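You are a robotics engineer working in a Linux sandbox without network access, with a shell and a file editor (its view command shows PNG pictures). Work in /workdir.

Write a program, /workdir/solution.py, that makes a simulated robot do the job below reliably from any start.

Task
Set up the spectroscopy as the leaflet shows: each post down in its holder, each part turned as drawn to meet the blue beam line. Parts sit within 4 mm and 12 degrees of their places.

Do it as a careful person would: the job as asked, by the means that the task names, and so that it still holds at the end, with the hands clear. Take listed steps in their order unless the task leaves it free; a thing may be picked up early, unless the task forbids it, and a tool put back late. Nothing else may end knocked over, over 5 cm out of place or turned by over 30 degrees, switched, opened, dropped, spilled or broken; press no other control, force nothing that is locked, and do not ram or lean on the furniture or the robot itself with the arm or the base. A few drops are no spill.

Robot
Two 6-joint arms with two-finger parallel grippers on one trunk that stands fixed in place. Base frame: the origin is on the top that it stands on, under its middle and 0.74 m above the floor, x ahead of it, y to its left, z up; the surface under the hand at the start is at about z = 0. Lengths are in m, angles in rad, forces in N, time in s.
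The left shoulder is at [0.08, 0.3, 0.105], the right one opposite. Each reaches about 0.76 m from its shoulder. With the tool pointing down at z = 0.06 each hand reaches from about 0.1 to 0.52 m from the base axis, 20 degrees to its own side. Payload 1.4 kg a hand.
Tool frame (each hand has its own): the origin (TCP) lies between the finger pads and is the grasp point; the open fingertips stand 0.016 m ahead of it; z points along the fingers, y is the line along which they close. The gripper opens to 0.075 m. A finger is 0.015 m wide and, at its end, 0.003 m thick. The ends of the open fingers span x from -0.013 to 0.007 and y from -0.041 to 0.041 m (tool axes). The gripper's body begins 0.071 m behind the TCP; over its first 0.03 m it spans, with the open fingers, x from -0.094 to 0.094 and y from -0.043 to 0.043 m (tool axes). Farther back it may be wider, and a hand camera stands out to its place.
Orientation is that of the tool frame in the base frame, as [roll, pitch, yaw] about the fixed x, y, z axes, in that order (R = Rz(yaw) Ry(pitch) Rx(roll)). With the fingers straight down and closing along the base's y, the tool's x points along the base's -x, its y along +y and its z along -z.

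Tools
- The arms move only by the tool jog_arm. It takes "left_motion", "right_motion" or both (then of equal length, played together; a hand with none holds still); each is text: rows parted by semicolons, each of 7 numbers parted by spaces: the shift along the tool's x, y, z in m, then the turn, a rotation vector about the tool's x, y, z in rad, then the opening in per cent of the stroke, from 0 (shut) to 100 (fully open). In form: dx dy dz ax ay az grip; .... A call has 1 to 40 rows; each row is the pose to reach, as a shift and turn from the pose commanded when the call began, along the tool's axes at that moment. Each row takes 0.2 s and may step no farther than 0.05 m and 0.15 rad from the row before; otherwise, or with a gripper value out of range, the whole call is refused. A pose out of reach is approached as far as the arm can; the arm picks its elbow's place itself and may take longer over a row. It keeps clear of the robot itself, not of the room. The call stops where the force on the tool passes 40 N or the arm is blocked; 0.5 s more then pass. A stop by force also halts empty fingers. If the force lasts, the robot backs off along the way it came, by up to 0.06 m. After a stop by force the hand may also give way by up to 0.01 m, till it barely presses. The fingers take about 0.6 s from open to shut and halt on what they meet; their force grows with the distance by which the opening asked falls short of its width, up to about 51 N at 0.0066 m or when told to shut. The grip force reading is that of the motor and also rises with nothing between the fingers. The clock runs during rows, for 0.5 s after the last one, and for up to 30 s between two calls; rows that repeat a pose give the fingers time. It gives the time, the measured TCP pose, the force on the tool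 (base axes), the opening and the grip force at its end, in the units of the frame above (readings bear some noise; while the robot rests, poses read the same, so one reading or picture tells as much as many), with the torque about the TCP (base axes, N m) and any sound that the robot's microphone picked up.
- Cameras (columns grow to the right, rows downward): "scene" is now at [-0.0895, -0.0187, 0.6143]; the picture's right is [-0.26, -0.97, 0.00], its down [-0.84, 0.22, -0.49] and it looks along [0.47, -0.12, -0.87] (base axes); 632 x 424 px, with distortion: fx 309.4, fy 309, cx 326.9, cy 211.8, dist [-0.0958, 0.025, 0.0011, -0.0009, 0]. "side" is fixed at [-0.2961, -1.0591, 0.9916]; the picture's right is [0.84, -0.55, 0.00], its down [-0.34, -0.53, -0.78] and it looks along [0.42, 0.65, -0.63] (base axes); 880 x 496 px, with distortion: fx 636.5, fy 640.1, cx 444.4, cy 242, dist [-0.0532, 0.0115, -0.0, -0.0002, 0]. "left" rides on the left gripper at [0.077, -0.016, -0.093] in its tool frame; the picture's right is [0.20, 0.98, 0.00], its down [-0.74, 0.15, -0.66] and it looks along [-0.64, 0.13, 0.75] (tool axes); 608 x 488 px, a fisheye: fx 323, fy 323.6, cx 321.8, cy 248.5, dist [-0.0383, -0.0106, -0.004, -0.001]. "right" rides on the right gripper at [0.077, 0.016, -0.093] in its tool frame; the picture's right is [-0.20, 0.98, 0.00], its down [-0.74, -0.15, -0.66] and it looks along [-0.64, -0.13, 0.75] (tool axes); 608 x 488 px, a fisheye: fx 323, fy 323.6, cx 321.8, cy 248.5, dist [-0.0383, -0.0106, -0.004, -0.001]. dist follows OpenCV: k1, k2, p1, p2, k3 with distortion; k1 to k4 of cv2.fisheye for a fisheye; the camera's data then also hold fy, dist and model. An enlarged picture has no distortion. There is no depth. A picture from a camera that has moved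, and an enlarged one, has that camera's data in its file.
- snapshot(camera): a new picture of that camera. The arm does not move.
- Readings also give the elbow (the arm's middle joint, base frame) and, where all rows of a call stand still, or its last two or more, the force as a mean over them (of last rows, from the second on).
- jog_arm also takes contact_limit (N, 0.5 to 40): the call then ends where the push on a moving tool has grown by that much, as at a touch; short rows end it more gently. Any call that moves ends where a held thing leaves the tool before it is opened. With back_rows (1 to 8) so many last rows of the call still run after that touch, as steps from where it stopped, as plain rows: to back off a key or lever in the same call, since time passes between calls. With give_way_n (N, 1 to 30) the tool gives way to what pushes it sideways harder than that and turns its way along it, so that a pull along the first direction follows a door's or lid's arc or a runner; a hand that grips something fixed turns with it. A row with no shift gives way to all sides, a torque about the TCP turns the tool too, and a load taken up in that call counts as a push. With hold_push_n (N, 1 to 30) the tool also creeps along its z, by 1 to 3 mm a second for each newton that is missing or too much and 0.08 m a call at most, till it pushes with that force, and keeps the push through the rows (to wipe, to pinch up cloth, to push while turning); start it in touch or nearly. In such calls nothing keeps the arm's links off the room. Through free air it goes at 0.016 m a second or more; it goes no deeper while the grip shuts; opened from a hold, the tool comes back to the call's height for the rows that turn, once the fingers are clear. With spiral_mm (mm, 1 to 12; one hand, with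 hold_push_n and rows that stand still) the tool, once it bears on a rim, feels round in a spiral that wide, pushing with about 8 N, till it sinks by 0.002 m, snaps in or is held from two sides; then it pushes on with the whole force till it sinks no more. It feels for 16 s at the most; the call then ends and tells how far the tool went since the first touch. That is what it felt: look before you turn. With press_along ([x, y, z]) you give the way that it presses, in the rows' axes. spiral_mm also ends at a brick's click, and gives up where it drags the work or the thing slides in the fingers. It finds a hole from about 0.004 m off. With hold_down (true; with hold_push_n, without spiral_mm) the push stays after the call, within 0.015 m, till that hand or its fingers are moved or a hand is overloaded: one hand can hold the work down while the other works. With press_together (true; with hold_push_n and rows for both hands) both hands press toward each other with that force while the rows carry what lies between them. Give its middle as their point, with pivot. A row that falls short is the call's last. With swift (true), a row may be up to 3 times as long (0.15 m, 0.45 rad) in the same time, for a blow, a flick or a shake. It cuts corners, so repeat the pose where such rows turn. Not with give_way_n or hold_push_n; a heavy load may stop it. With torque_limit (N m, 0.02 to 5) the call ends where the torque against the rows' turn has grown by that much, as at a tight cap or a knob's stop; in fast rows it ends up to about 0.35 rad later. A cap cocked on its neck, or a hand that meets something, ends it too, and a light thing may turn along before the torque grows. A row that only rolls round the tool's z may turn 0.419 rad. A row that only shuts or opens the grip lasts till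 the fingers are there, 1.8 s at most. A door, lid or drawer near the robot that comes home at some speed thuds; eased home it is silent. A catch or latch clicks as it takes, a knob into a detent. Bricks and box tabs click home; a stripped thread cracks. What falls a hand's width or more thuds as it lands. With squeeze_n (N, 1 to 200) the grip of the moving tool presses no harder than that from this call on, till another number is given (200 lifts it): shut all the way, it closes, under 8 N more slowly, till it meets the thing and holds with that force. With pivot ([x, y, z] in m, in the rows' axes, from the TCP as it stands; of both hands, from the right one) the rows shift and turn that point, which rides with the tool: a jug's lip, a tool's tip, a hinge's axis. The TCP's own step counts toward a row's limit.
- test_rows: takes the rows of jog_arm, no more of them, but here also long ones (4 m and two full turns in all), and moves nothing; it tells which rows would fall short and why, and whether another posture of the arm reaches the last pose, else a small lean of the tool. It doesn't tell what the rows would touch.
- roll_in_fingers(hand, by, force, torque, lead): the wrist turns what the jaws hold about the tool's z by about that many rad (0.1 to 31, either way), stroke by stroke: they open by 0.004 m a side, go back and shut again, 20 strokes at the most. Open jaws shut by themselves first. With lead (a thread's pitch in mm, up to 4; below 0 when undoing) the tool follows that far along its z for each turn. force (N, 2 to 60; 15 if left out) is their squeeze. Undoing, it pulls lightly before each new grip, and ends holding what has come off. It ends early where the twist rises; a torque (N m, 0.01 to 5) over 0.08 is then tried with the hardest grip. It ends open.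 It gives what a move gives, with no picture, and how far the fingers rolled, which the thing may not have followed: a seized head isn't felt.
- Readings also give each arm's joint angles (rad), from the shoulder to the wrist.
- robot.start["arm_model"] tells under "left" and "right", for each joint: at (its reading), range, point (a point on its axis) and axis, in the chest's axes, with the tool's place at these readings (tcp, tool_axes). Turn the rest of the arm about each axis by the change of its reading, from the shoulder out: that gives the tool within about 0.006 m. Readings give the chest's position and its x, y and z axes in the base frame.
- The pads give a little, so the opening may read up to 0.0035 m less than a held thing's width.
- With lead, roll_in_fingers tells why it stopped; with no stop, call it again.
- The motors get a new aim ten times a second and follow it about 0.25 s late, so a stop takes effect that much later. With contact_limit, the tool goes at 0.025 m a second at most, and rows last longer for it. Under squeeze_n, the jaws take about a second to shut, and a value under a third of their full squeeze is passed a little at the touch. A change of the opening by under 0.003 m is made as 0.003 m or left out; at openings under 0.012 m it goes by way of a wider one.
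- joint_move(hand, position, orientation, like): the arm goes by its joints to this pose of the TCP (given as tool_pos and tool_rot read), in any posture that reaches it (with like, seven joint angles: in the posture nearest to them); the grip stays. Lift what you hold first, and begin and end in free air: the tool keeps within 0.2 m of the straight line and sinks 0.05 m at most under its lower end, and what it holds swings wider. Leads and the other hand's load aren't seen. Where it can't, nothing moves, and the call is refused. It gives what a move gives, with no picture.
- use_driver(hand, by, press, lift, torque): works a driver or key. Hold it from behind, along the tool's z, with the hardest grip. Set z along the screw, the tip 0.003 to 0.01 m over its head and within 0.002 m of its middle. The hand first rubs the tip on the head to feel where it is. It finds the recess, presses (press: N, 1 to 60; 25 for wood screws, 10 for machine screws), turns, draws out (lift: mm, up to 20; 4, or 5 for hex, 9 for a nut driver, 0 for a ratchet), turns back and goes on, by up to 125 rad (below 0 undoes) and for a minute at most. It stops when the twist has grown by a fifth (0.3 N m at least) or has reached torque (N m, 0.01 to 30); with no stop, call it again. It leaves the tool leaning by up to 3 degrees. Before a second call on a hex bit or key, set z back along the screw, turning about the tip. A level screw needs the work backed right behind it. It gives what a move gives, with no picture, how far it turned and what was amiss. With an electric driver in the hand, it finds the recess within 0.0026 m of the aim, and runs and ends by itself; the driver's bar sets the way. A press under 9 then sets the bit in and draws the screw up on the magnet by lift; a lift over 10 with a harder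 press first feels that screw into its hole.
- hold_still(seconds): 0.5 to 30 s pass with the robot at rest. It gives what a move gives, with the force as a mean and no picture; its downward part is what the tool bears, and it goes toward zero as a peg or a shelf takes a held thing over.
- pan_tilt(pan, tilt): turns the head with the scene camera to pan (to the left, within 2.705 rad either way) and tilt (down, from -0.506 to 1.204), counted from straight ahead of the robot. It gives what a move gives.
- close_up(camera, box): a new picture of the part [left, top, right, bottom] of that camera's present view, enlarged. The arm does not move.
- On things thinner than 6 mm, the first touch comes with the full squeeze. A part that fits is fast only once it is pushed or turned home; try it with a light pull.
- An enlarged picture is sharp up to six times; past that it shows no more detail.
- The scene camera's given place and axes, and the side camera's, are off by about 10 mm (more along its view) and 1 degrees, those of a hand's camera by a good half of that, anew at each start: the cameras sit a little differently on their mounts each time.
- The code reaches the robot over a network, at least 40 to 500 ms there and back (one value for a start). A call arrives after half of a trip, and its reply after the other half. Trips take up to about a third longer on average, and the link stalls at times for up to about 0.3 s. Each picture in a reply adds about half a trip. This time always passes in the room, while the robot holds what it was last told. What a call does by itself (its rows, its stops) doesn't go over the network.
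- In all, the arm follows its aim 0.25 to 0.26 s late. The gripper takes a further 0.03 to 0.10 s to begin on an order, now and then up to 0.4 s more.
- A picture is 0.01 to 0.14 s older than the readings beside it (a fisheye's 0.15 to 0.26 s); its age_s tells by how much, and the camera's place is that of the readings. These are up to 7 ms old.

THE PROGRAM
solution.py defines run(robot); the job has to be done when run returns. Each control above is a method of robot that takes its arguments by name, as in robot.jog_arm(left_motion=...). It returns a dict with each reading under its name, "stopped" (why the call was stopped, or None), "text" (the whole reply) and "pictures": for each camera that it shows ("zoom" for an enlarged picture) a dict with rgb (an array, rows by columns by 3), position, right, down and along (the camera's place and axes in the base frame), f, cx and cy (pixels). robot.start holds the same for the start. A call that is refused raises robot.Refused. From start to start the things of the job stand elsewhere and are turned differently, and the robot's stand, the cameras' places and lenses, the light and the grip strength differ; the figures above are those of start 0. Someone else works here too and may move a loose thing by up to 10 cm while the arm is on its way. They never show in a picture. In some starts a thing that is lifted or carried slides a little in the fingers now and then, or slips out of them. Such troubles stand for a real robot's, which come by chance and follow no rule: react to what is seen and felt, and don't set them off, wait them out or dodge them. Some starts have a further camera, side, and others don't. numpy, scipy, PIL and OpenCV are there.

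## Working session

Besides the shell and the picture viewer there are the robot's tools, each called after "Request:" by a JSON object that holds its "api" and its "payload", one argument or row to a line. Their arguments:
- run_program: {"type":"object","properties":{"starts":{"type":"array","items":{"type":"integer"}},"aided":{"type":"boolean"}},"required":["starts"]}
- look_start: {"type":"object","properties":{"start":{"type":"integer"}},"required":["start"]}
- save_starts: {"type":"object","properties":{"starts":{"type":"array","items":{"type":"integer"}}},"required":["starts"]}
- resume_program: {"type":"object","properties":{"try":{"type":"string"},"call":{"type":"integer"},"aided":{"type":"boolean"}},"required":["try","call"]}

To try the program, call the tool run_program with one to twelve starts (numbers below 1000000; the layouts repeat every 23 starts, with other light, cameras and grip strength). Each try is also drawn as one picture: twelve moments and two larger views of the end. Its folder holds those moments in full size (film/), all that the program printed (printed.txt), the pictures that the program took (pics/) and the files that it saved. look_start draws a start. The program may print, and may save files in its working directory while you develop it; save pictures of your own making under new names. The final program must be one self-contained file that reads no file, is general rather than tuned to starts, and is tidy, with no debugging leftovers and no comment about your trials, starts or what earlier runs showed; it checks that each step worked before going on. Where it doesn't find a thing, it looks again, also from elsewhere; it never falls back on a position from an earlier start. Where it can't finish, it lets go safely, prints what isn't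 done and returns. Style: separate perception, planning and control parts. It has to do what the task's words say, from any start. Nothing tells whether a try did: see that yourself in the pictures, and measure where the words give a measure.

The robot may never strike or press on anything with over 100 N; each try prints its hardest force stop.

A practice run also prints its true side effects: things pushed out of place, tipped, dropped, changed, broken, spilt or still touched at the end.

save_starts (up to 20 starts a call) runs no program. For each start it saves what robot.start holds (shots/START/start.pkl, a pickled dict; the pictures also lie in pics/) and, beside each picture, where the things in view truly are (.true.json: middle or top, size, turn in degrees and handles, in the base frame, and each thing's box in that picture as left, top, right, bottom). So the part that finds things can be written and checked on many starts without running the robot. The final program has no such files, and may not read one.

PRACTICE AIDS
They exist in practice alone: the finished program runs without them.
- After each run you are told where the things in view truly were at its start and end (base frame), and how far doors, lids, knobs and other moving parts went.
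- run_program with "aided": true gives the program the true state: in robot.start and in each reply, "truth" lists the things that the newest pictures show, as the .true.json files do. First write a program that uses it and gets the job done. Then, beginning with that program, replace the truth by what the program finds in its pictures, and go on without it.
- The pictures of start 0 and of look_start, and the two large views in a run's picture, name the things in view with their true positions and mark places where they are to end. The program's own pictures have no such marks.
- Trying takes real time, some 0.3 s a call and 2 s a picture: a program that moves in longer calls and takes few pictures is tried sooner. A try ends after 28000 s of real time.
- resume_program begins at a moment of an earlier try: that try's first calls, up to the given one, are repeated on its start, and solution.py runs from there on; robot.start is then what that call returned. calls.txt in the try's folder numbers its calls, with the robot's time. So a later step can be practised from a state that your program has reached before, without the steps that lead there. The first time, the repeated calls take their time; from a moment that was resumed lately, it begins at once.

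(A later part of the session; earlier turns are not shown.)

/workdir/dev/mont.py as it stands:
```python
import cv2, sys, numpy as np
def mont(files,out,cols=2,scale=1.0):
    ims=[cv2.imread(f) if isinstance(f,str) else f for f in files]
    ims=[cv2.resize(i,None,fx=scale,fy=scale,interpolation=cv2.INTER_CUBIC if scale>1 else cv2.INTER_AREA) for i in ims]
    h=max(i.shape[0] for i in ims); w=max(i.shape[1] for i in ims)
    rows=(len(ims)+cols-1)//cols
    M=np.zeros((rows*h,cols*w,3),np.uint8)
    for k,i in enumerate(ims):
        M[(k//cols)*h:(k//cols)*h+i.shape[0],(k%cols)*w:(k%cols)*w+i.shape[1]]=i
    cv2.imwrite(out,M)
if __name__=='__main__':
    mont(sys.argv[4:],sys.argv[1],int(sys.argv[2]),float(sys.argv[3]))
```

View /tmp/a.png

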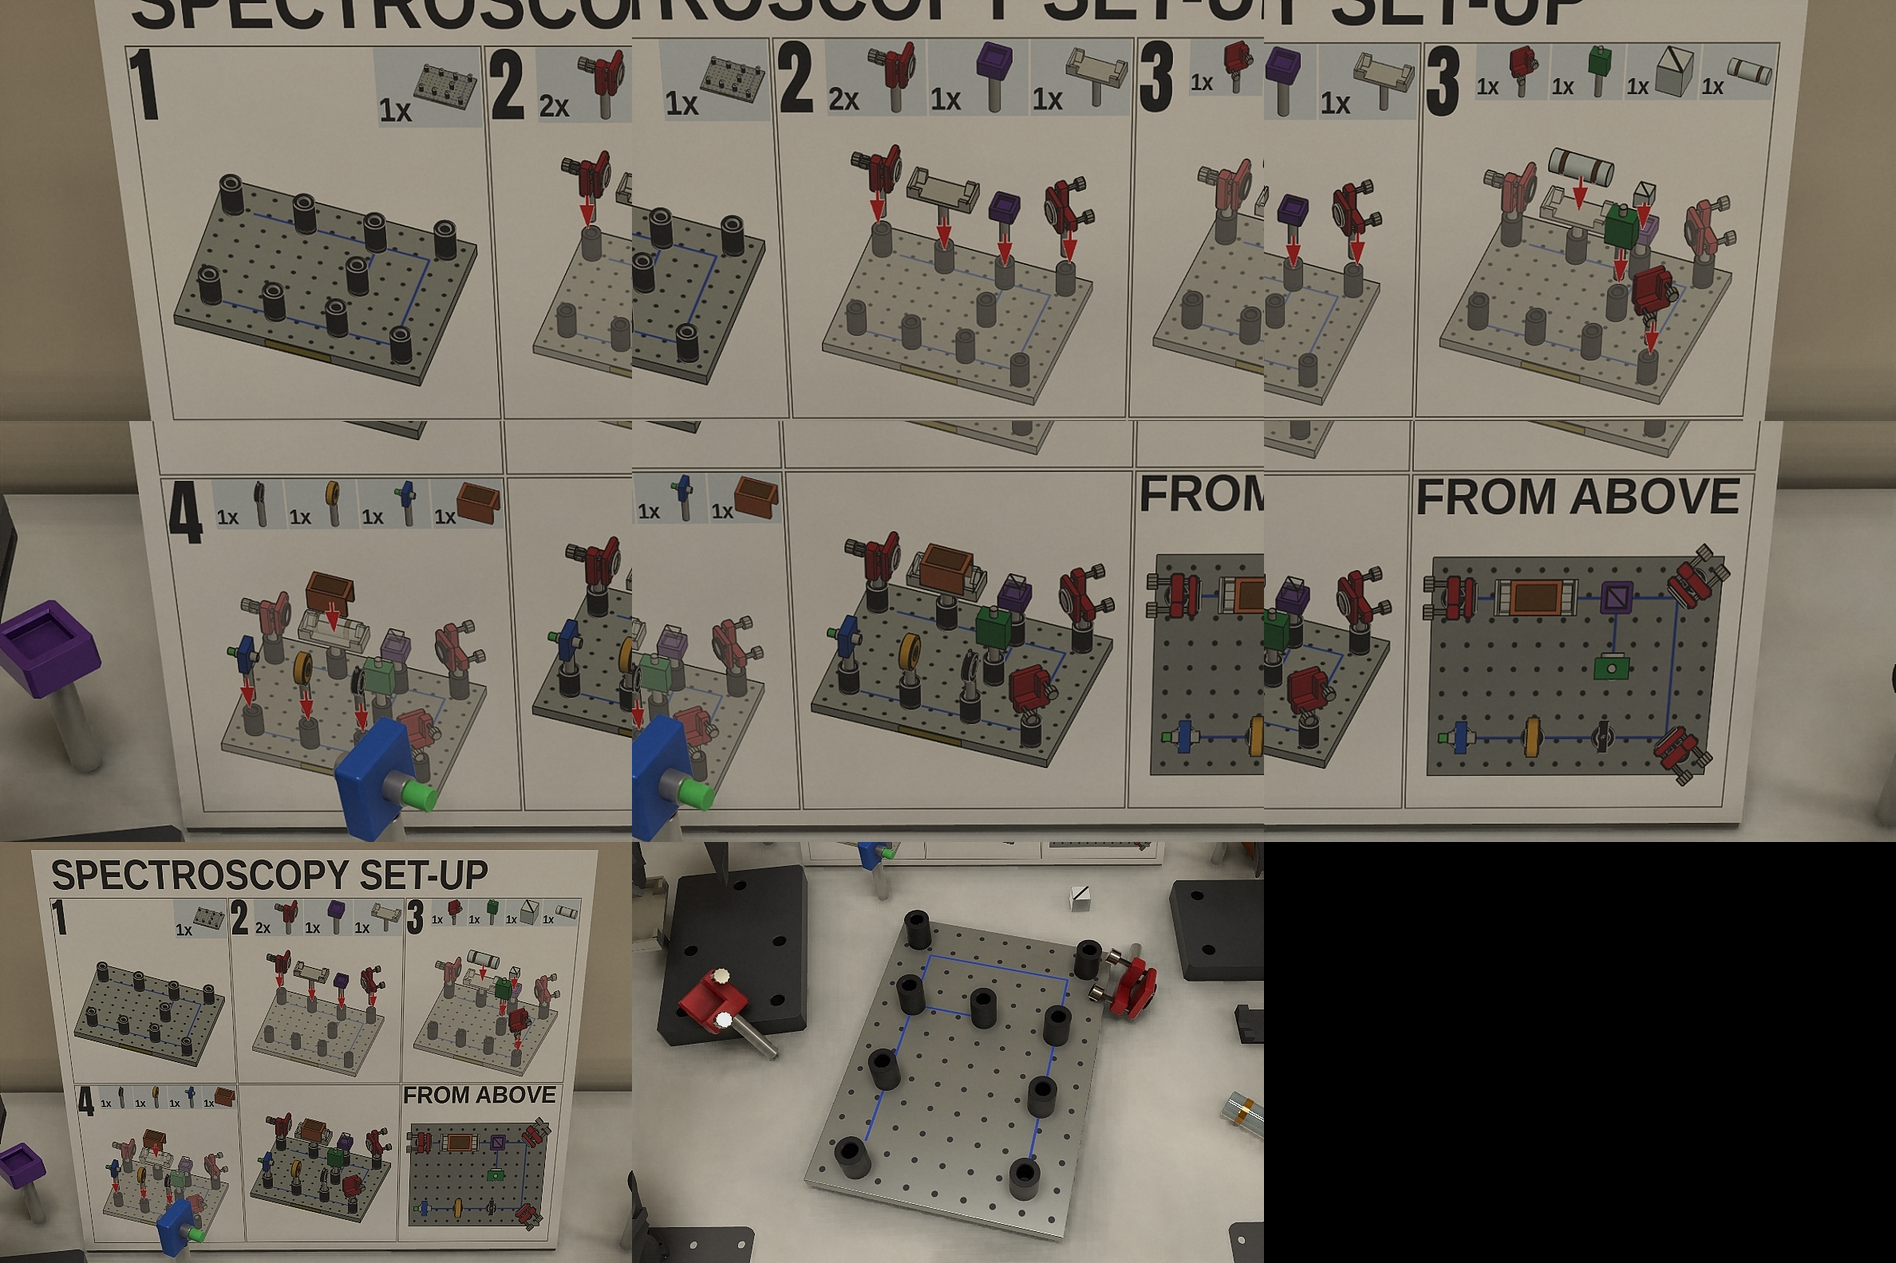

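View /workdir/runs/003_start2/film.png

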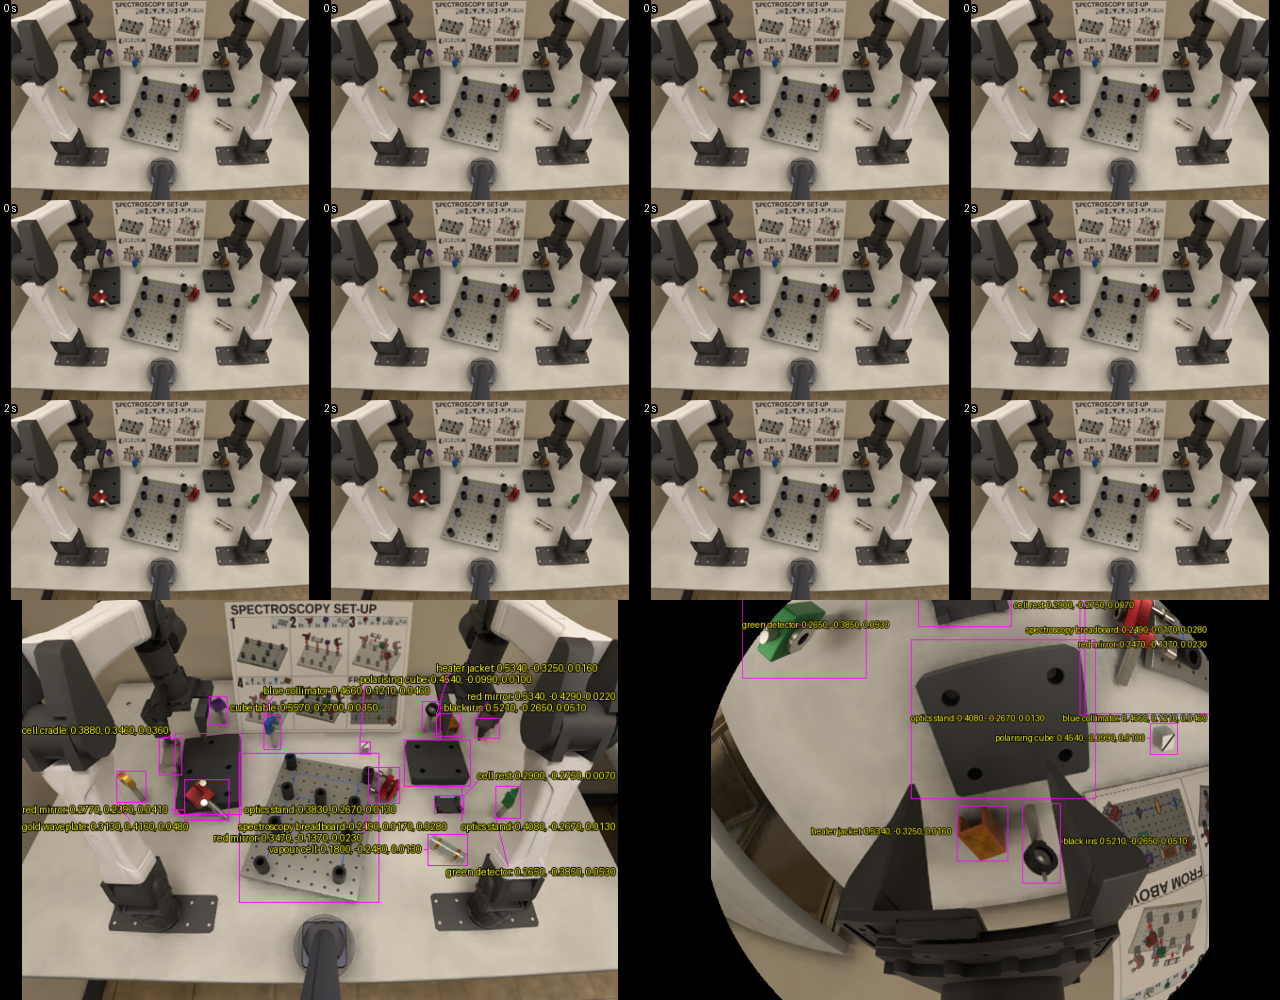

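```bash
cd /workdir; cat > dev/truth.py <<'E'
import json,glob
def truth(s):
    out=[]
    for c in ['scene','side','left','right']:
        try: t=json.load(open(f'/workdir/shots/{s}/pics/000_{c}.true.json'))['things']
        except: continue
        for o in t:
            if not any(o['name']==p['name'] and o['centre']==p['centre'] for p in out): out.append(o)
    return out
E
python3 - <<'E'
import sys; sys.path.insert(0,'dev')
from truth import truth
import pickle
for s in range(26):
    T=truth(s); st=pickle.load(open(f'shots/{s}/start.pkl','rb'))
    print('---',s,len(T),st['left_tool_pos'],st['right_tool_pos'],st['head pan, tilt'], list(k for k in st if k in('side',)))
    print('; '.join(f"{o['name'].split()[-1]} {o['centre'][0]:.2f},{o['centre'][1]:.2f}"+(f",z{o['centre'][2]}" if 'mirror' in o['name'] else '')+f" y{o['yaw']:.0f}"+(f" T{o['tilt']}" if o['tilt'] else '') for o in T))
E
```

```text
--- 0 16 [0.3992, 0.2949, 0.124] [0.1786, -0.5356, 0.12] [-0.26, 1.065] []
breadboard 0.28,-0.11 y12; cradle 0.57,0.14 y-91; mirror 0.46,0.28,z0.022 y169 T90; table 0.21,0.14 y149; mirror 0.36,-0.30,z0.022 y-50 T90; detector 0.58,-0.43 y-3; collimator 0.33,0.29 y-154; waveplate 0.08,0.18 y-23; iris 0.14,-0.32 y-92; mirror 0.15,-0.46,z0.022 y133 T90; cube 0.29,-0.53 y-100; cell 0.36,-0.62 y-130; jacket 0.48,-0.55 y121; stand 0.38,0.14 y-90; rest 0.29,-0.42 y-90; stand 0.41,-0.42 y-90
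--- 1 16 [0.3996, 0.2952, 0.1182] [0.3929, -0.2941, 0.1292] [0.103, 1.044] []
breadboard 0.30,0.03 y177; cradle 0.16,0.45 y-17; mirror 0.35,0.20,z0.022 y142 T90; table 0.54,0.42 y62; mirror 0.45,-0.36,z0.022 y-18 T90; detector 0.25,-0.12 y-144; collimator 0.21,0.35 y20; waveplate 0.56,0.32 y-81; iris 0.28,-0.29 y28; mirror 0.56,-0.20,z0.022 y152 T90; cube 0.16,-0.28 y45; cell 0.13,-0.20 y163; jacket 0.35,-0.38 y-122; stand 0.38,0.34 y-90; stand 0.42,-0.20 y-89; rest 0.29,-0.23 y-90
--- 2 16 [0.3944, 0.2947, 0.1156] [0.3983, -0.2953, 0.1208] [-0.01, 0.984] []
breadboard 0.25,0.02 y-13; cradle 0.39,0.35 y-170; mirror 0.28,0.24,z0.041 y149 T47; table 0.56,0.27 y131; mirror 0.35,-0.14,z0.023 y-58 T71; detector 0.27,-0.39 y117; collimator 0.47,0.12 y153; waveplate 0.31,0.42 y58; iris 0.52,-0.27 y54; mirror 0.53,-0.43,z0.022 y112 T90; cube 0.45,-0.10 y-177; cell 0.18,-0.25 y54; jacket 0.53,-0.33 y15; stand 0.38,0.27 y-82; stand 0.41,-0.27 y-90; rest 0.29,-0.28 y-90
--- 3 16 [0.3988, 0.2944, 0.1221] [0.3945, -0.2952, 0.1274] [0.182, 1.042] []
breadboard 0.26,-0.03 y-6; cradle 0.17,0.37 y-36; mirror 0.38,0.36,z0.022 y34 T90; table 0.29,0.38 y-61; mirror 0.53,-0.43,z0.022 y168 T90; detector 0.29,-0.22 y104; collimator 0.17,0.22 y-40; waveplate 0.48,0.11 y-93; iris 0.48,-0.11 y-149; mirror 0.51,-0.33,z0.022 y58 T90; cube 0.44,-0.46 y-107; cell 0.20,-0.37 y31; jacket 0.40,-0.22 y-3; stand 0.41,-0.32 y-90; stand 0.38,0.23 y-90; rest 0.29,-0.33 y-90
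--- 4 16 [0.3987, 0.2948, 0.1048] [0.3995, -0.2949, 0.1207] [0.468, 0.915] []
breadboard 0.33,0.23 y-95; cradle 0.49,0.57 y151; mirror 0.11,0.52,z0.022 y-49 T90; table 0.38,0.45 y-167; mirror 0.36,0.02,z0.053 y99; detector 0.39,-0.14 y-121; collimator 0.18,0.45 y-137; waveplate 0.29,0.65 y9; iris 0.48,0.19 y-90; mirror 0.13,-0.03,z0.022 y-119 T90; cube 0.17,0.12 y15; cell 0.53,-0.03 y72; jacket 0.42,-0.24 y-96; leaflet 0.62,0.26 y-91; stand 0.38,0.54 y-90; stand 0.41,-0.02 y-90
--- 5 16 [0.3961, 0.2946, 0.1162] [0.3984, -0.2949, 0.1211] [0.056, 1.0] []
breadboard 0.28,0.06 y-171; cradle 0.46,0.34 y-90; mirror 0.24,0.45,z0.022 y-36 T90; table 0.42,0.44 y9; mirror 0.21,-0.32,z0.022 y164 T90; detector 0.35,-0.39 y-130; collimator 0.52,0.37 y77; waveplate 0.23,0.28 y21; iris 0.33,-0.11 y-165; mirror 0.54,-0.22,z0.022 y99 T90; cube 0.20,-0.14 y109; cell 0.26,-0.21 y-88; jacket 0.27,-0.44 y68; stand 0.38,0.34 y-90; stand 0.41,-0.22 y-90; rest 0.26,-0.21 y-88
--- 6 16 [0.3972, 0.2945, 0.1158] [0.1916, -0.6283, 0.118] [-0.257, 1.059] []
breadboard 0.33,-0.14 y-90; cradle 0.59,0.15 y-42; mirror 0.10,0.14,z0.022 y173 T90; table 0.39,0.06 y25; mirror 0.17,-0.39,z0.022 y-16 T90; detector 0.48,-0.53 y-89; collimator 0.26,0.26 y-90; waveplate 0.13,-0.13 y162; iris 0.28,-0.34 y-148; mirror 0.26,-0.55,z0.022 y-71 T90; cube 0.44,-0.32 y-130; cell 0.61,-0.43 y10; jacket 0.42,-0.58 y-75; stand 0.38,0.14 y-90; rest 0.29,-0.42 y-90; stand 0.41,-0.42 y-90
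--- 7 16 [0.3977, 0.2945, 0.1147] [0.3982, -0.2946, 0.1204] [0.513, 1.002] []
breadboard 0.33,0.26 y-90; cradle 0.60,0.60 y-63; mirror 0.41,0.65,z0.022 y-94 T90; table 0.14,0.64 y-2; mirror 0.29,-0.16,z0.022 y32 T90; detector 0.41,0.06 y38; collimator 0.40,0.44 y-179; waveplate 0.14,0.43 y132; iris 0.29,0.05 y103; mirror 0.56,-0.04,z0.022 y21 T90; cube 0.47,0.20 y97; cell 0.07,0.15 y16; jacket 0.40,-0.14 y116; leaflet 0.62,0.30 y-94; stand 0.38,0.54 y-90; stand 0.40,-0.02 y-86
--- 8 16 [0.3993, 0.2949, 0.128] [0.3978, -0.2944, 0.1301] [-0.042, 0.974] []
breadboard 0.27,0.06 y178; cradle 0.56,0.29 y-6; mirror 0.29,0.38,z0.022 y32 T90; table 0.22,0.23 y146; mirror 0.39,-0.32,z0.049 y-130 T8; detector 0.21,-0.26 y33; collimator 0.59,0.35 y-88; waveplate 0.14,0.24 y46; iris 0.39,-0.43 y-74; mirror 0.53,-0.31,z0.026 y76 T90; cube 0.31,-0.10 y-11; cell 0.25,-0.14 y78; jacket 0.25,-0.47 y96; stand 0.38,0.28 y-90; stand 0.41,-0.25 y-90; rest 0.29,-0.28 y-90
--- 9 16 [0.3972, 0.295, 0.1194] [0.1821, -0.5323, 0.1237] [-0.321, 0.993] []
breadboard 0.29,-0.15 y-81; cradle 0.60,0.13 y-17; mirror 0.42,0.23,z0.022 y142 T90; table 0.25,0.26 y-32; mirror 0.09,-0.46,z0.022 y50 T90; detector 0.34,-0.61 y-16; collimator 0.18,0.23 y143; waveplate 0.46,0.00 y56; iris 0.34,-0.42 y-169; mirror 0.42,-0.52,z0.022 y157 T90; cube 0.47,-0.22 y-54; cell 0.56,-0.44 y115; jacket 0.20,-0.40 y-121; stand 0.38,0.14 y-90; rest 0.29,-0.42 y-90; stand 0.41,-0.42 y-90
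--- 10 16 [0.3994, 0.2946, 0.1063] [0.3975, -0.2948, 0.1226] [-0.056, 1.152] []
breadboard 0.25,0.09 y-169; cradle 0.46,0.34 y-90; mirror 0.20,0.33,z0.022 y86 T90; table 0.54,0.43 y120; mirror 0.16,-0.16,z0.022 y8 T90; detector 0.47,-0.33 y-2; collimator 0.38,0.49 y169; waveplate 0.29,0.29 y-90; iris 0.39,-0.09 y-4; mirror 0.33,-0.14,z0.022 y-135 T90; cube 0.14,-0.24 y-140; cell 0.35,-0.46 y-25; jacket 0.29,-0.32 y-73; stand 0.38,0.34 y-90; stand 0.41,-0.22 y-90; rest 0.29,-0.23 y-90
--- 11 16 [0.398, 0.2954, 0.1148] [0.2344, -0.4991, 0.1189] [-0.101, 0.986] []
breadboard 0.30,-0.03 y-3; cradle 0.17,0.24 y36; mirror 0.19,0.35,z0.022 y169 T90; table 0.40,0.35 y166; mirror 0.19,-0.24,z0.022 y103 T90; detector 0.48,-0.20 y58; collimator 0.57,0.27 y-67; waveplate 0.33,0.13 y179; iris 0.17,-0.33 y173; mirror 0.20,-0.46,z0.022 y4 T90; cube 0.53,-0.43 y-9; cell 0.36,-0.56 y96; jacket 0.37,-0.43 y-15; stand 0.38,0.23 y-90; rest 0.29,-0.33 y-90; stand 0.41,-0.32 y-90
--- 12 16 [0.3993, 0.2944, 0.1139] [0.2204, -0.509, 0.1199] [-0.134, 1.124] []
breadboard 0.33,-0.04 y-90; cradle 0.51,0.31 y105; mirror 0.10,0.11,z0.022 y160 T90; table 0.25,0.37 y159; mirror 0.48,-0.18,z0.026 y159 T90; detector 0.20,-0.47 y169; collimator 0.27,0.17 y-37; waveplate 0.17,0.22 y15; iris 0.50,-0.31 y90; mirror 0.46,-0.45,z0.022 y154 T90; cube 0.60,-0.34 y106; cell 0.11,-0.13 y47; jacket 0.33,-0.46 y128; stand 0.38,0.23 y-90; rest 0.29,-0.33 y-90; stand 0.41,-0.32 y-90
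--- 13 16 [0.3987, 0.2948, 0.1081] [0.3979, -0.2953, 0.121] [-0.431, 0.995] []
breadboard 0.31,-0.24 y-92; cradle 0.20,0.07 y127; mirror 0.48,0.18,z0.022 y94 T90; table 0.49,0.08 y145; mirror 0.16,-0.57,z0.022 y-3 T90; detector 0.55,-0.64 y15; collimator 0.08,-0.10 y-100; waveplate 0.44,-0.05 y104; iris 0.15,-0.41 y-33; mirror 0.33,-0.38,z0.046 y-179 T90; cube 0.30,-0.64 y-2; cell 0.52,-0.55 y94; jacket 0.38,-0.67 y-30; leaflet 0.61,-0.20 y-95; stand 0.41,-0.52 y-90; stand 0.38,0.04 y-90
--- 14 16 [0.399, 0.2949, 0.1151] [0.3989, -0.2945, 0.1206] [0.03, 0.976] []
breadboard 0.24,0.08 y-91; cradle 0.21,0.32 y-160; mirror 0.59,0.34,z0.022 y-11 T90; table 0.38,0.49 y96; mirror 0.20,-0.25,z0.022 y-30 T90; detector 0.32,-0.44 y8; collimator 0.27,0.46 y-103; waveplate 0.41,0.16 y106; iris 0.43,-0.35 y161; mirror 0.54,-0.25,z0.026 y64 T90; cube 0.42,-0.07 y-3; cell 0.43,0.04 y85; jacket 0.21,-0.13 y150; stand 0.38,0.34 y-90; stand 0.41,-0.22 y-90; rest 0.29,-0.23 y-90
--- 15 16 [0.3996, 0.294, 0.117] [0.3982, -0.2948, 0.1215] [0.068, 1.058] []
breadboard 0.31,0.08 y-91; cradle 0.45,0.33 y-89; mirror 0.34,0.49,z0.022 y-171 T90; table 0.47,0.19 y-92; mirror 0.20,-0.25,z0.022 y-170 T90; detector 0.20,-0.15 y-100; collimator 0.62,0.37 y-49; waveplate 0.52,0.33 y168; iris 0.30,-0.34 y98; mirror 0.19,-0.39,z0.022 y59 T90; cube 0.46,-0.08 y-81; cell 0.30,-0.22 y-116; jacket 0.11,-0.13 y38; stand 0.37,0.33 y-89; stand 0.41,-0.22 y-90; rest 0.30,-0.22 y-116
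--- 16 16 [0.3963, 0.2951, 0.1159] [0.3973, -0.2945, 0.121] [0.161, 0.99] []
breadboard 0.27,0.14 y177; cradle 0.19,0.53 y-26; mirror 0.54,0.46,z0.022 y-136 T90; table 0.29,0.62 y-160; mirror 0.16,-0.07,z0.022 y-66 T90; detector 0.42,-0.02 y173; collimator 0.46,0.52 y91; waveplate 0.14,0.36 y-57; iris 0.26,-0.33 y29; mirror 0.29,-0.04,z0.022 y116 T90; cube 0.34,-0.22 y28; cell 0.47,0.17 y113; jacket 0.56,-0.16 y97; stand 0.38,0.43 y-90; stand 0.41,-0.12 y-90; rest 0.29,-0.12 y-90
--- 17 16 [0.3975, 0.294, 0.1211] [0.3946, -0.2948, 0.1264] [-0.504, 0.96] []
breadboard 0.30,-0.18 y6; cradle 0.17,-0.01 y-179; mirror 0.34,0.17,z0.022 y-33 T90; table 0.43,0.15 y-70; mirror 0.12,-0.49,z0.022 y25 T90; detector 0.16,-0.36 y-25; collimator 0.20,0.13 y-28; waveplate 0.56,-0.07 y62; iris 0.23,-0.52 y37; mirror 0.26,-0.63,z0.022 y8 T90; cube 0.42,-0.66 y68; cell 0.30,-0.36 y8; jacket 0.54,-0.62 y-169; leaflet 0.61,-0.33 y-95; stand 0.41,-0.52 y-90; rest 0.29,-0.53 y-90
--- 18 16 [0.3926, 0.2941, 0.1225] [0.3972, -0.295, 0.1258] [0.496, 1.101] []
breadboard 0.37,0.26 y-90; cradle 0.59,0.55 y3; mirror 0.43,0.67,z0.022 y-171 T90; table 0.21,0.18 y-153; mirror 0.36,-0.14,z0.022 y-50 T90; detector 0.44,0.05 y-32; collimator 0.15,0.57 y81; waveplate 0.45,0.45 y130; iris 0.29,0.06 y131; mirror 0.12,0.03,z0.022 y-61 T90; cube 0.10,-0.11 y-138; cell 0.28,-0.04 y-99; jacket 0.14,-0.23 y147; leaflet 0.62,0.29 y-91; stand 0.38,0.54 y-90; stand 0.41,-0.02 y-90
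--- 19 16 [0.3972, 0.295, 0.1161] [0.3986, -0.2946, 0.1211] [-0.192, 0.949] []
breadboard 0.27,-0.09 y-89; cradle 0.41,0.18 y-90; mirror 0.52,0.28,z0.022 y108 T90; table 0.12,0.12 y-164; mirror 0.46,-0.52,z0.022 y-114 T90; detector 0.09,-0.44 y-146; collimator 0.14,0.20 y105; waveplate 0.24,0.32 y52; iris 0.23,-0.30 y7; mirror 0.40,-0.41,z0.053 y-90 T1; cube 0.42,-0.27 y51; cell 0.17,-0.48 y166; jacket 0.57,-0.29 y124; stand 0.36,-0.37 y-90; stand 0.33,0.18 y-90; rest 0.24,-0.38 y-90
--- 20 16 [0.2039, 0.521, 0.1145] [0.3988, -0.295, 0.1208] [0.148, 1.03] []
breadboard 0.30,0.15 y-129; cradle 0.19,0.48 y-74; mirror 0.47,0.48,z0.052 y4 T90; table 0.64,0.41 y162; mirror 0.39,-0.26,z0.022 y159 T90; detector 0.55,-0.12 y1; collimator 0.31,0.54 y179; waveplate 0.18,0.40 y-29; iris 0.20,-0.28 y-88; mirror 0.56,-0.25,z0.022 y-20 T90; cube 0.13,-0.07 y41; cell 0.15,-0.18 y140; jacket 0.30,-0.23 y0; stand 0.41,-0.12 y-90; stand 0.38,0.43 y-90; rest 0.29,-0.12 y-90
--- 21 16 [0.4005, 0.2946, 0.1141] [0.1993, -0.626, 0.1175] [-0.112, 1.079] []
breadboard 0.25,-0.11 y-88; cradle 0.47,0.24 y94; mirror 0.21,0.36,z0.022 y-153 T90; table 0.04,0.15 y-128; mirror 0.40,-0.31,z0.053 y-93 T1; detector 0.42,-0.53 y-86; collimator 0.32,0.10 y-9; waveplate 0.08,-0.01 y47; iris 0.15,-0.38 y-90; mirror 0.49,-0.35,z0.022 y136 T90; cube 0.36,-0.49 y-28; cell 0.26,-0.49 y-91; jacket 0.17,-0.46 y-60; stand 0.33,0.18 y-90; rest 0.24,-0.38 y-90; stand 0.35,-0.35 y-93
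--- 22 16 [0.3973, 0.2947, 0.119] [0.2657, -0.4689, 0.1219] [-0.021, 1.016] []
breadboard 0.26,0.02 y1; cradle 0.30,0.38 y44; mirror 0.17,0.22,z0.022 y149 T90; table 0.37,0.19 y-90; mirror 0.57,-0.39,z0.022 y111 T90; detector 0.15,-0.23 y-15; collimator 0.40,0.39 y174; waveplate 0.39,0.33 y-26; iris 0.10,-0.17 y-102; mirror 0.41,-0.17,z0.022 y-173 T90; cube 0.54,-0.31 y-104; cell 0.23,-0.41 y175; jacket 0.36,-0.44 y-22; stand 0.38,0.23 y-90; rest 0.29,-0.33 y-90; stand 0.41,-0.32 y-90
--- 23 16 [0.3989, 0.2949, 0.1239] [0.1784, -0.5354, 0.12] [-0.173, 1.037] []
breadboard 0.28,-0.11 y12; cradle 0.57,0.14 y-91; mirror 0.46,0.28,z0.022 y169 T90; table 0.21,0.14 y149; mirror 0.36,-0.30,z0.022 y-50 T90; detector 0.58,-0.43 y-3; collimator 0.33,0.29 y-154; waveplate 0.08,0.18 y-23; iris 0.14,-0.32 y-92; mirror 0.15,-0.46,z0.022 y133 T90; cube 0.29,-0.53 y-100; cell 0.36,-0.62 y-130; jacket 0.48,-0.55 y121; stand 0.38,0.14 y-90; rest 0.29,-0.42 y-90; stand 0.41,-0.42 y-90
--- 24 16 [0.3997, 0.2953, 0.1184] [0.3932, -0.294, 0.1291] [0.182, 1.007] []
breadboard 0.30,0.03 y177; cradle 0.16,0.45 y-17; mirror 0.35,0.20,z0.022 y142 T90; table 0.54,0.42 y62; mirror 0.45,-0.36,z0.022 y-18 T90; detector 0.25,-0.12 y-144; collimator 0.21,0.35 y20; waveplate 0.56,0.32 y-81; iris 0.28,-0.29 y28; mirror 0.56,-0.20,z0.022 y152 T90; cube 0.16,-0.28 y45; cell 0.13,-0.20 y163; jacket 0.35,-0.38 y-122; stand 0.38,0.34 y-90; stand 0.42,-0.20 y-89; rest 0.29,-0.23 y-90
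--- 25 16 [0.3949, 0.2944, 0.1158] [0.398, -0.2953, 0.1207] [-0.133, 0.99] []
breadboard 0.25,0.02 y-13; cradle 0.39,0.35 y-170; mirror 0.28,0.24,z0.041 y149 T47; table 0.56,0.27 y131; mirror 0.35,-0.14,z0.023 y-58 T71; detector 0.27,-0.39 y117; collimator 0.47,0.12 y153; waveplate 0.31,0.42 y58; iris 0.52,-0.27 y54; mirror 0.53,-0.43,z0.022 y112 T90; cube 0.45,-0.10 y-177; cell 0.18,-0.25 y54; jacket 0.53,-0.33 y15; stand 0.38,0.27 y-82; stand 0.41,-0.27 y-90; rest 0.29,-0.28 y-90
```

```bash
cd /workdir; python3 dev/mont.py /tmp/b.png 3 1 shots/{10,11,12,13,14,15,16,17,18}/pics/000_scene.png;  python3 dev/mont.py /tmp/c.png 3 1 shots/{19,20,21,22,23,24,25}/pics/000_scene.png
```

```text
(no output)
```

View /tmp/b.png

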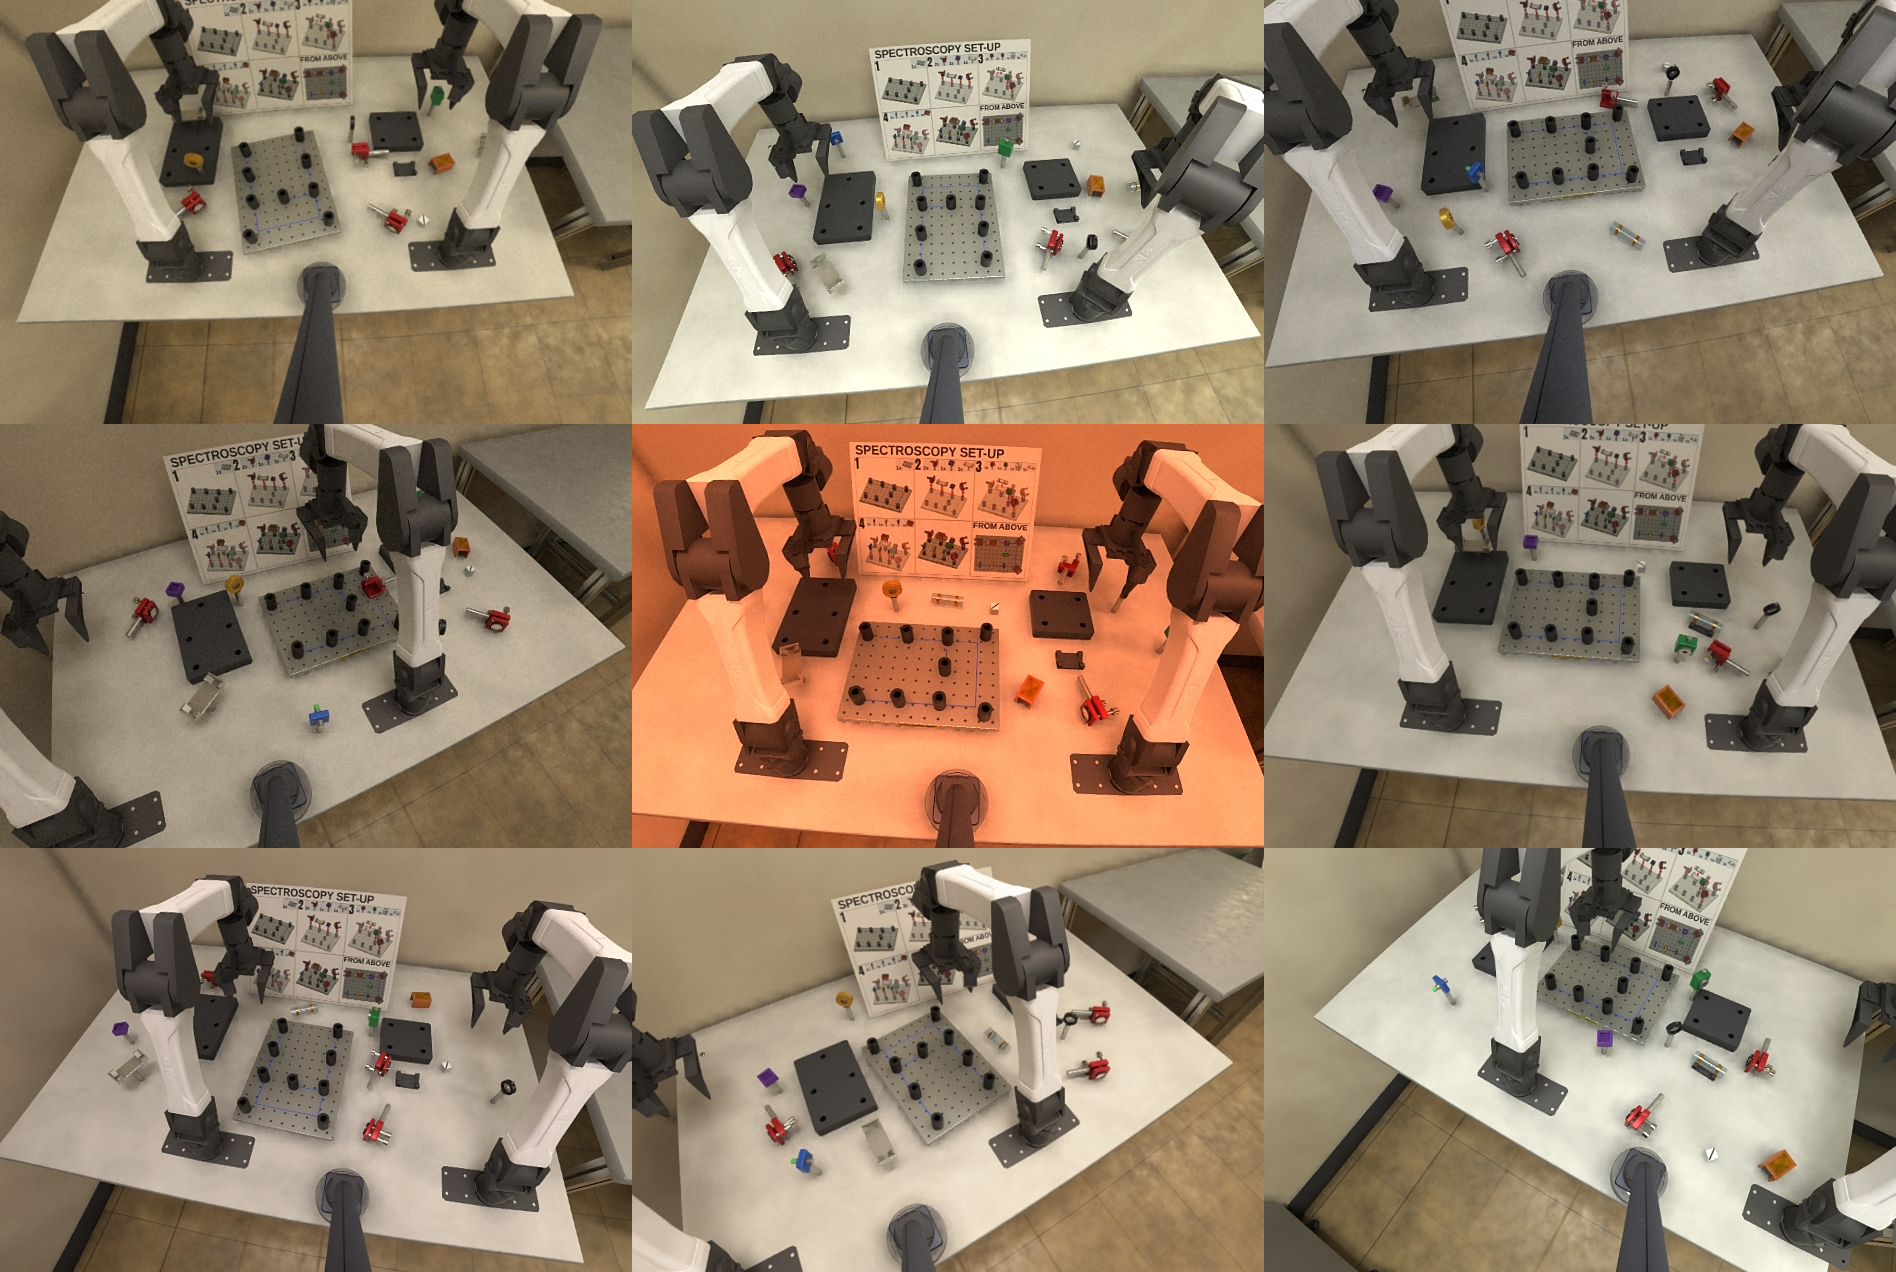

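View /tmp/c.png

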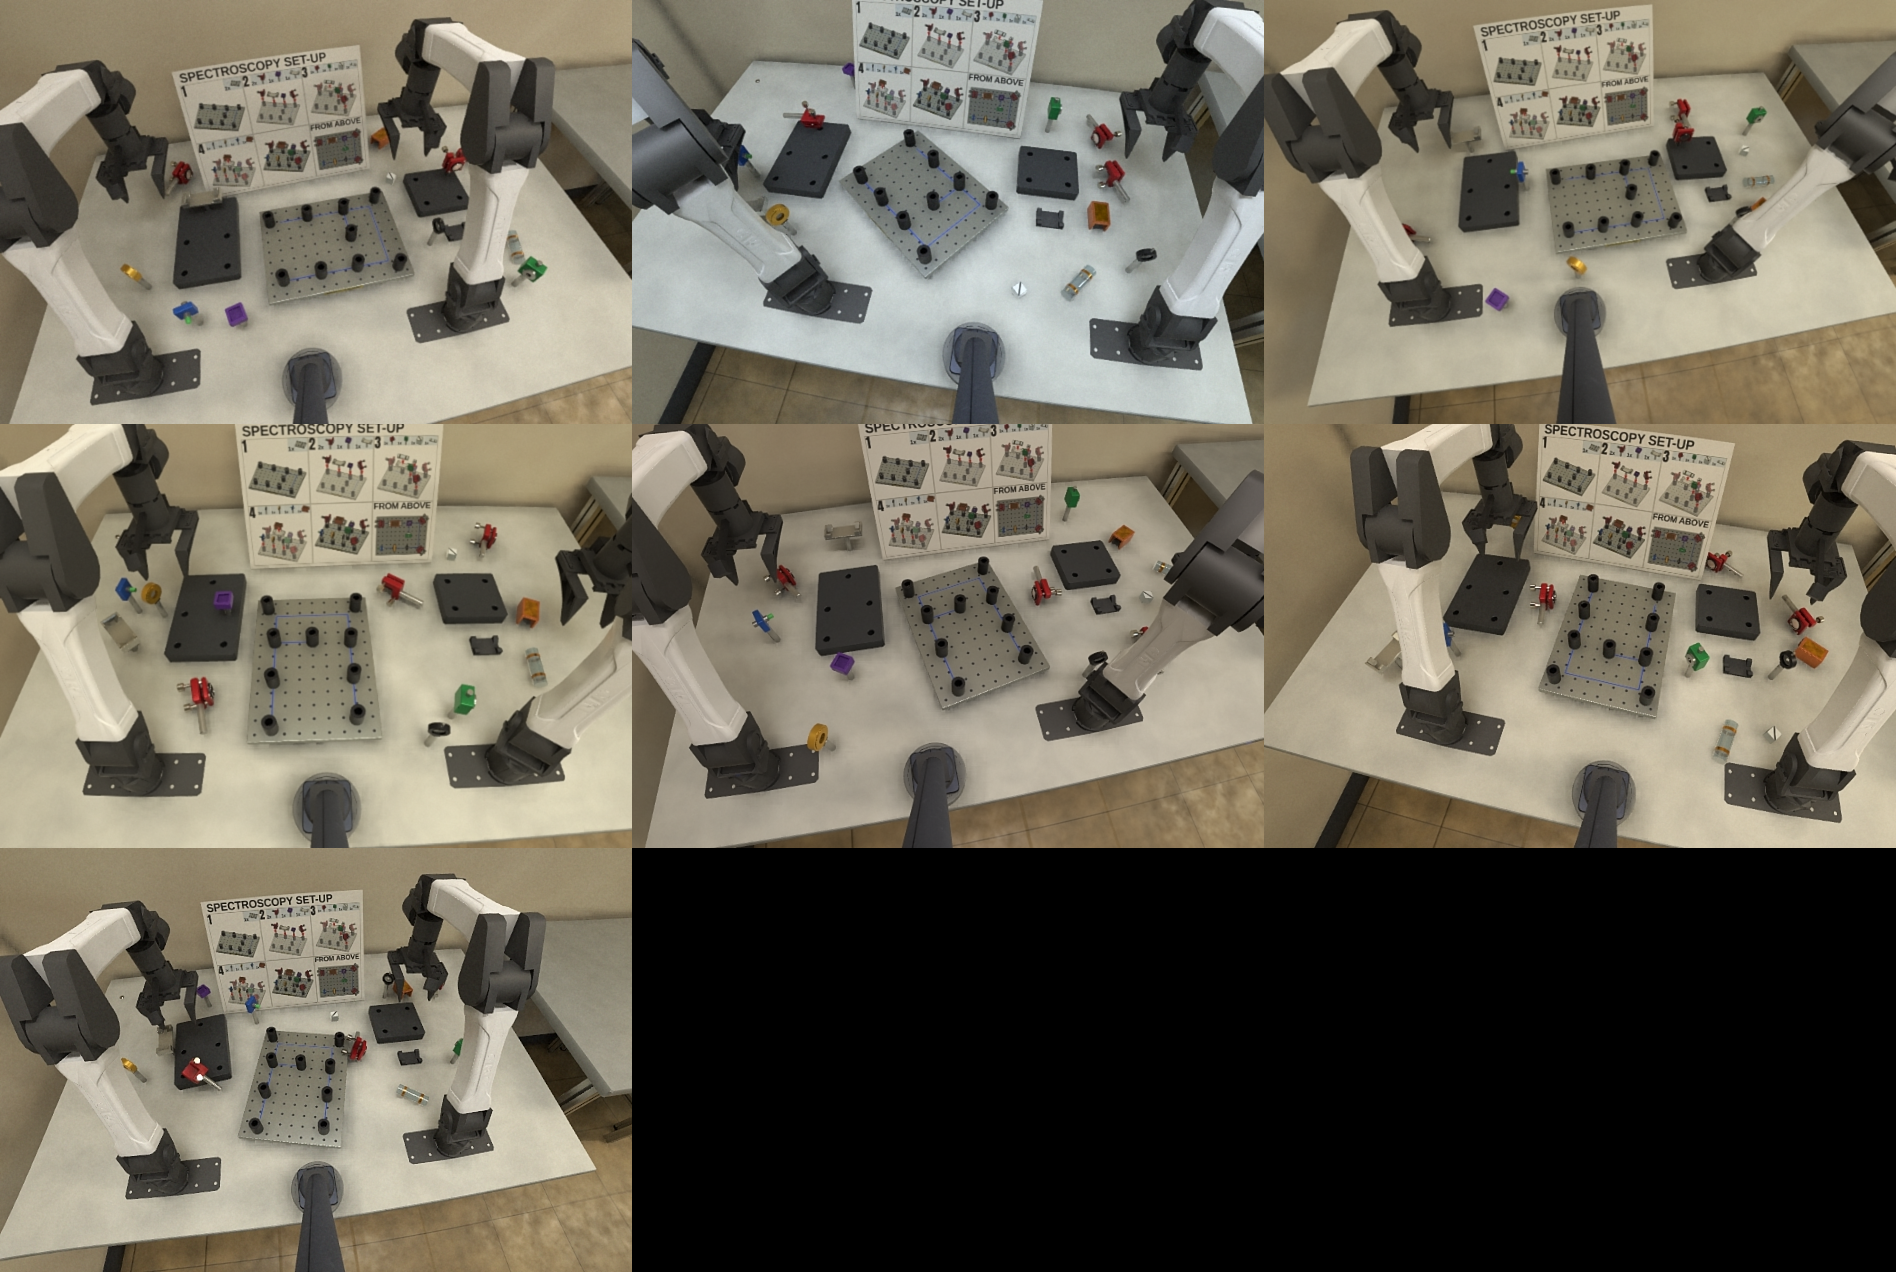

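```bash
cd /workdir; which gcc cc g++ clang; python3 --version; cat > solution.py <<'E'
import numpy as np, cv2, pickle, time, os, sys
def run(robot):
    print(os.getcwd(), os.cpu_count(), sys.version)
    def call(name,**k):
        t=time.time(); r=getattr(robot,name)(**k)
        print('>>',name,str(k)[:150],'real %.2f'%(time.time()-t), list(r['pictures']), r['stopped']); print('\n'.join(l[:300] for l in r['text'].split('\n') if not l.startswith('truth'))); return r
    r=call('jog_arm',left_motion='0 0 -0.02 0 0 0 100; 0 0 -0.04 0 0 0 100')
    print(r.keys())
    r=call('jog_arm',left_motion=';'.join('0 0 0 0 0 %f 50'%(0.1*i) for i in range(1,11)))
    r=call('hold_still',seconds=1)
    r=call('test_rows',left_motion='0 0 -0.2 0 0 0 100')
    r=call('snapshot',camera='left')
    r=call('close_up',camera='left',box=[200,100,400,300])
    r=call('pan_tilt',pan=0.3,tilt=0.9)
    r=call('joint_move',hand='right',position=[0.3,-0.3,0.16],orientation=[3.14,0,3.14])
    r=call('jog_arm',right_motion=';'.join('0 0 0 0 0 0 0' for i in range(1,41)))
    t=time.time(); a=np.random.rand(1000,1000); a@a; print(time.time()-t)
E
```

```text
Python 3.13.15which: no gcc in (/usr/local/sbin:/usr/local/bin:/usr/sbin:/usr/bin:/sbin:/bin)
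which: no cc in (/usr/local/sbin:/usr/local/bin:/usr/sbin:/usr/bin:/sbin:/bin)
which: no g++ in (/usr/local/sbin:/usr/local/bin:/usr/sbin:/usr/bin:/sbin:/bin)
which: no clang in (/usr/local/sbin:/usr/local/bin:/usr/sbin:/usr/bin:/sbin:/bin)
```

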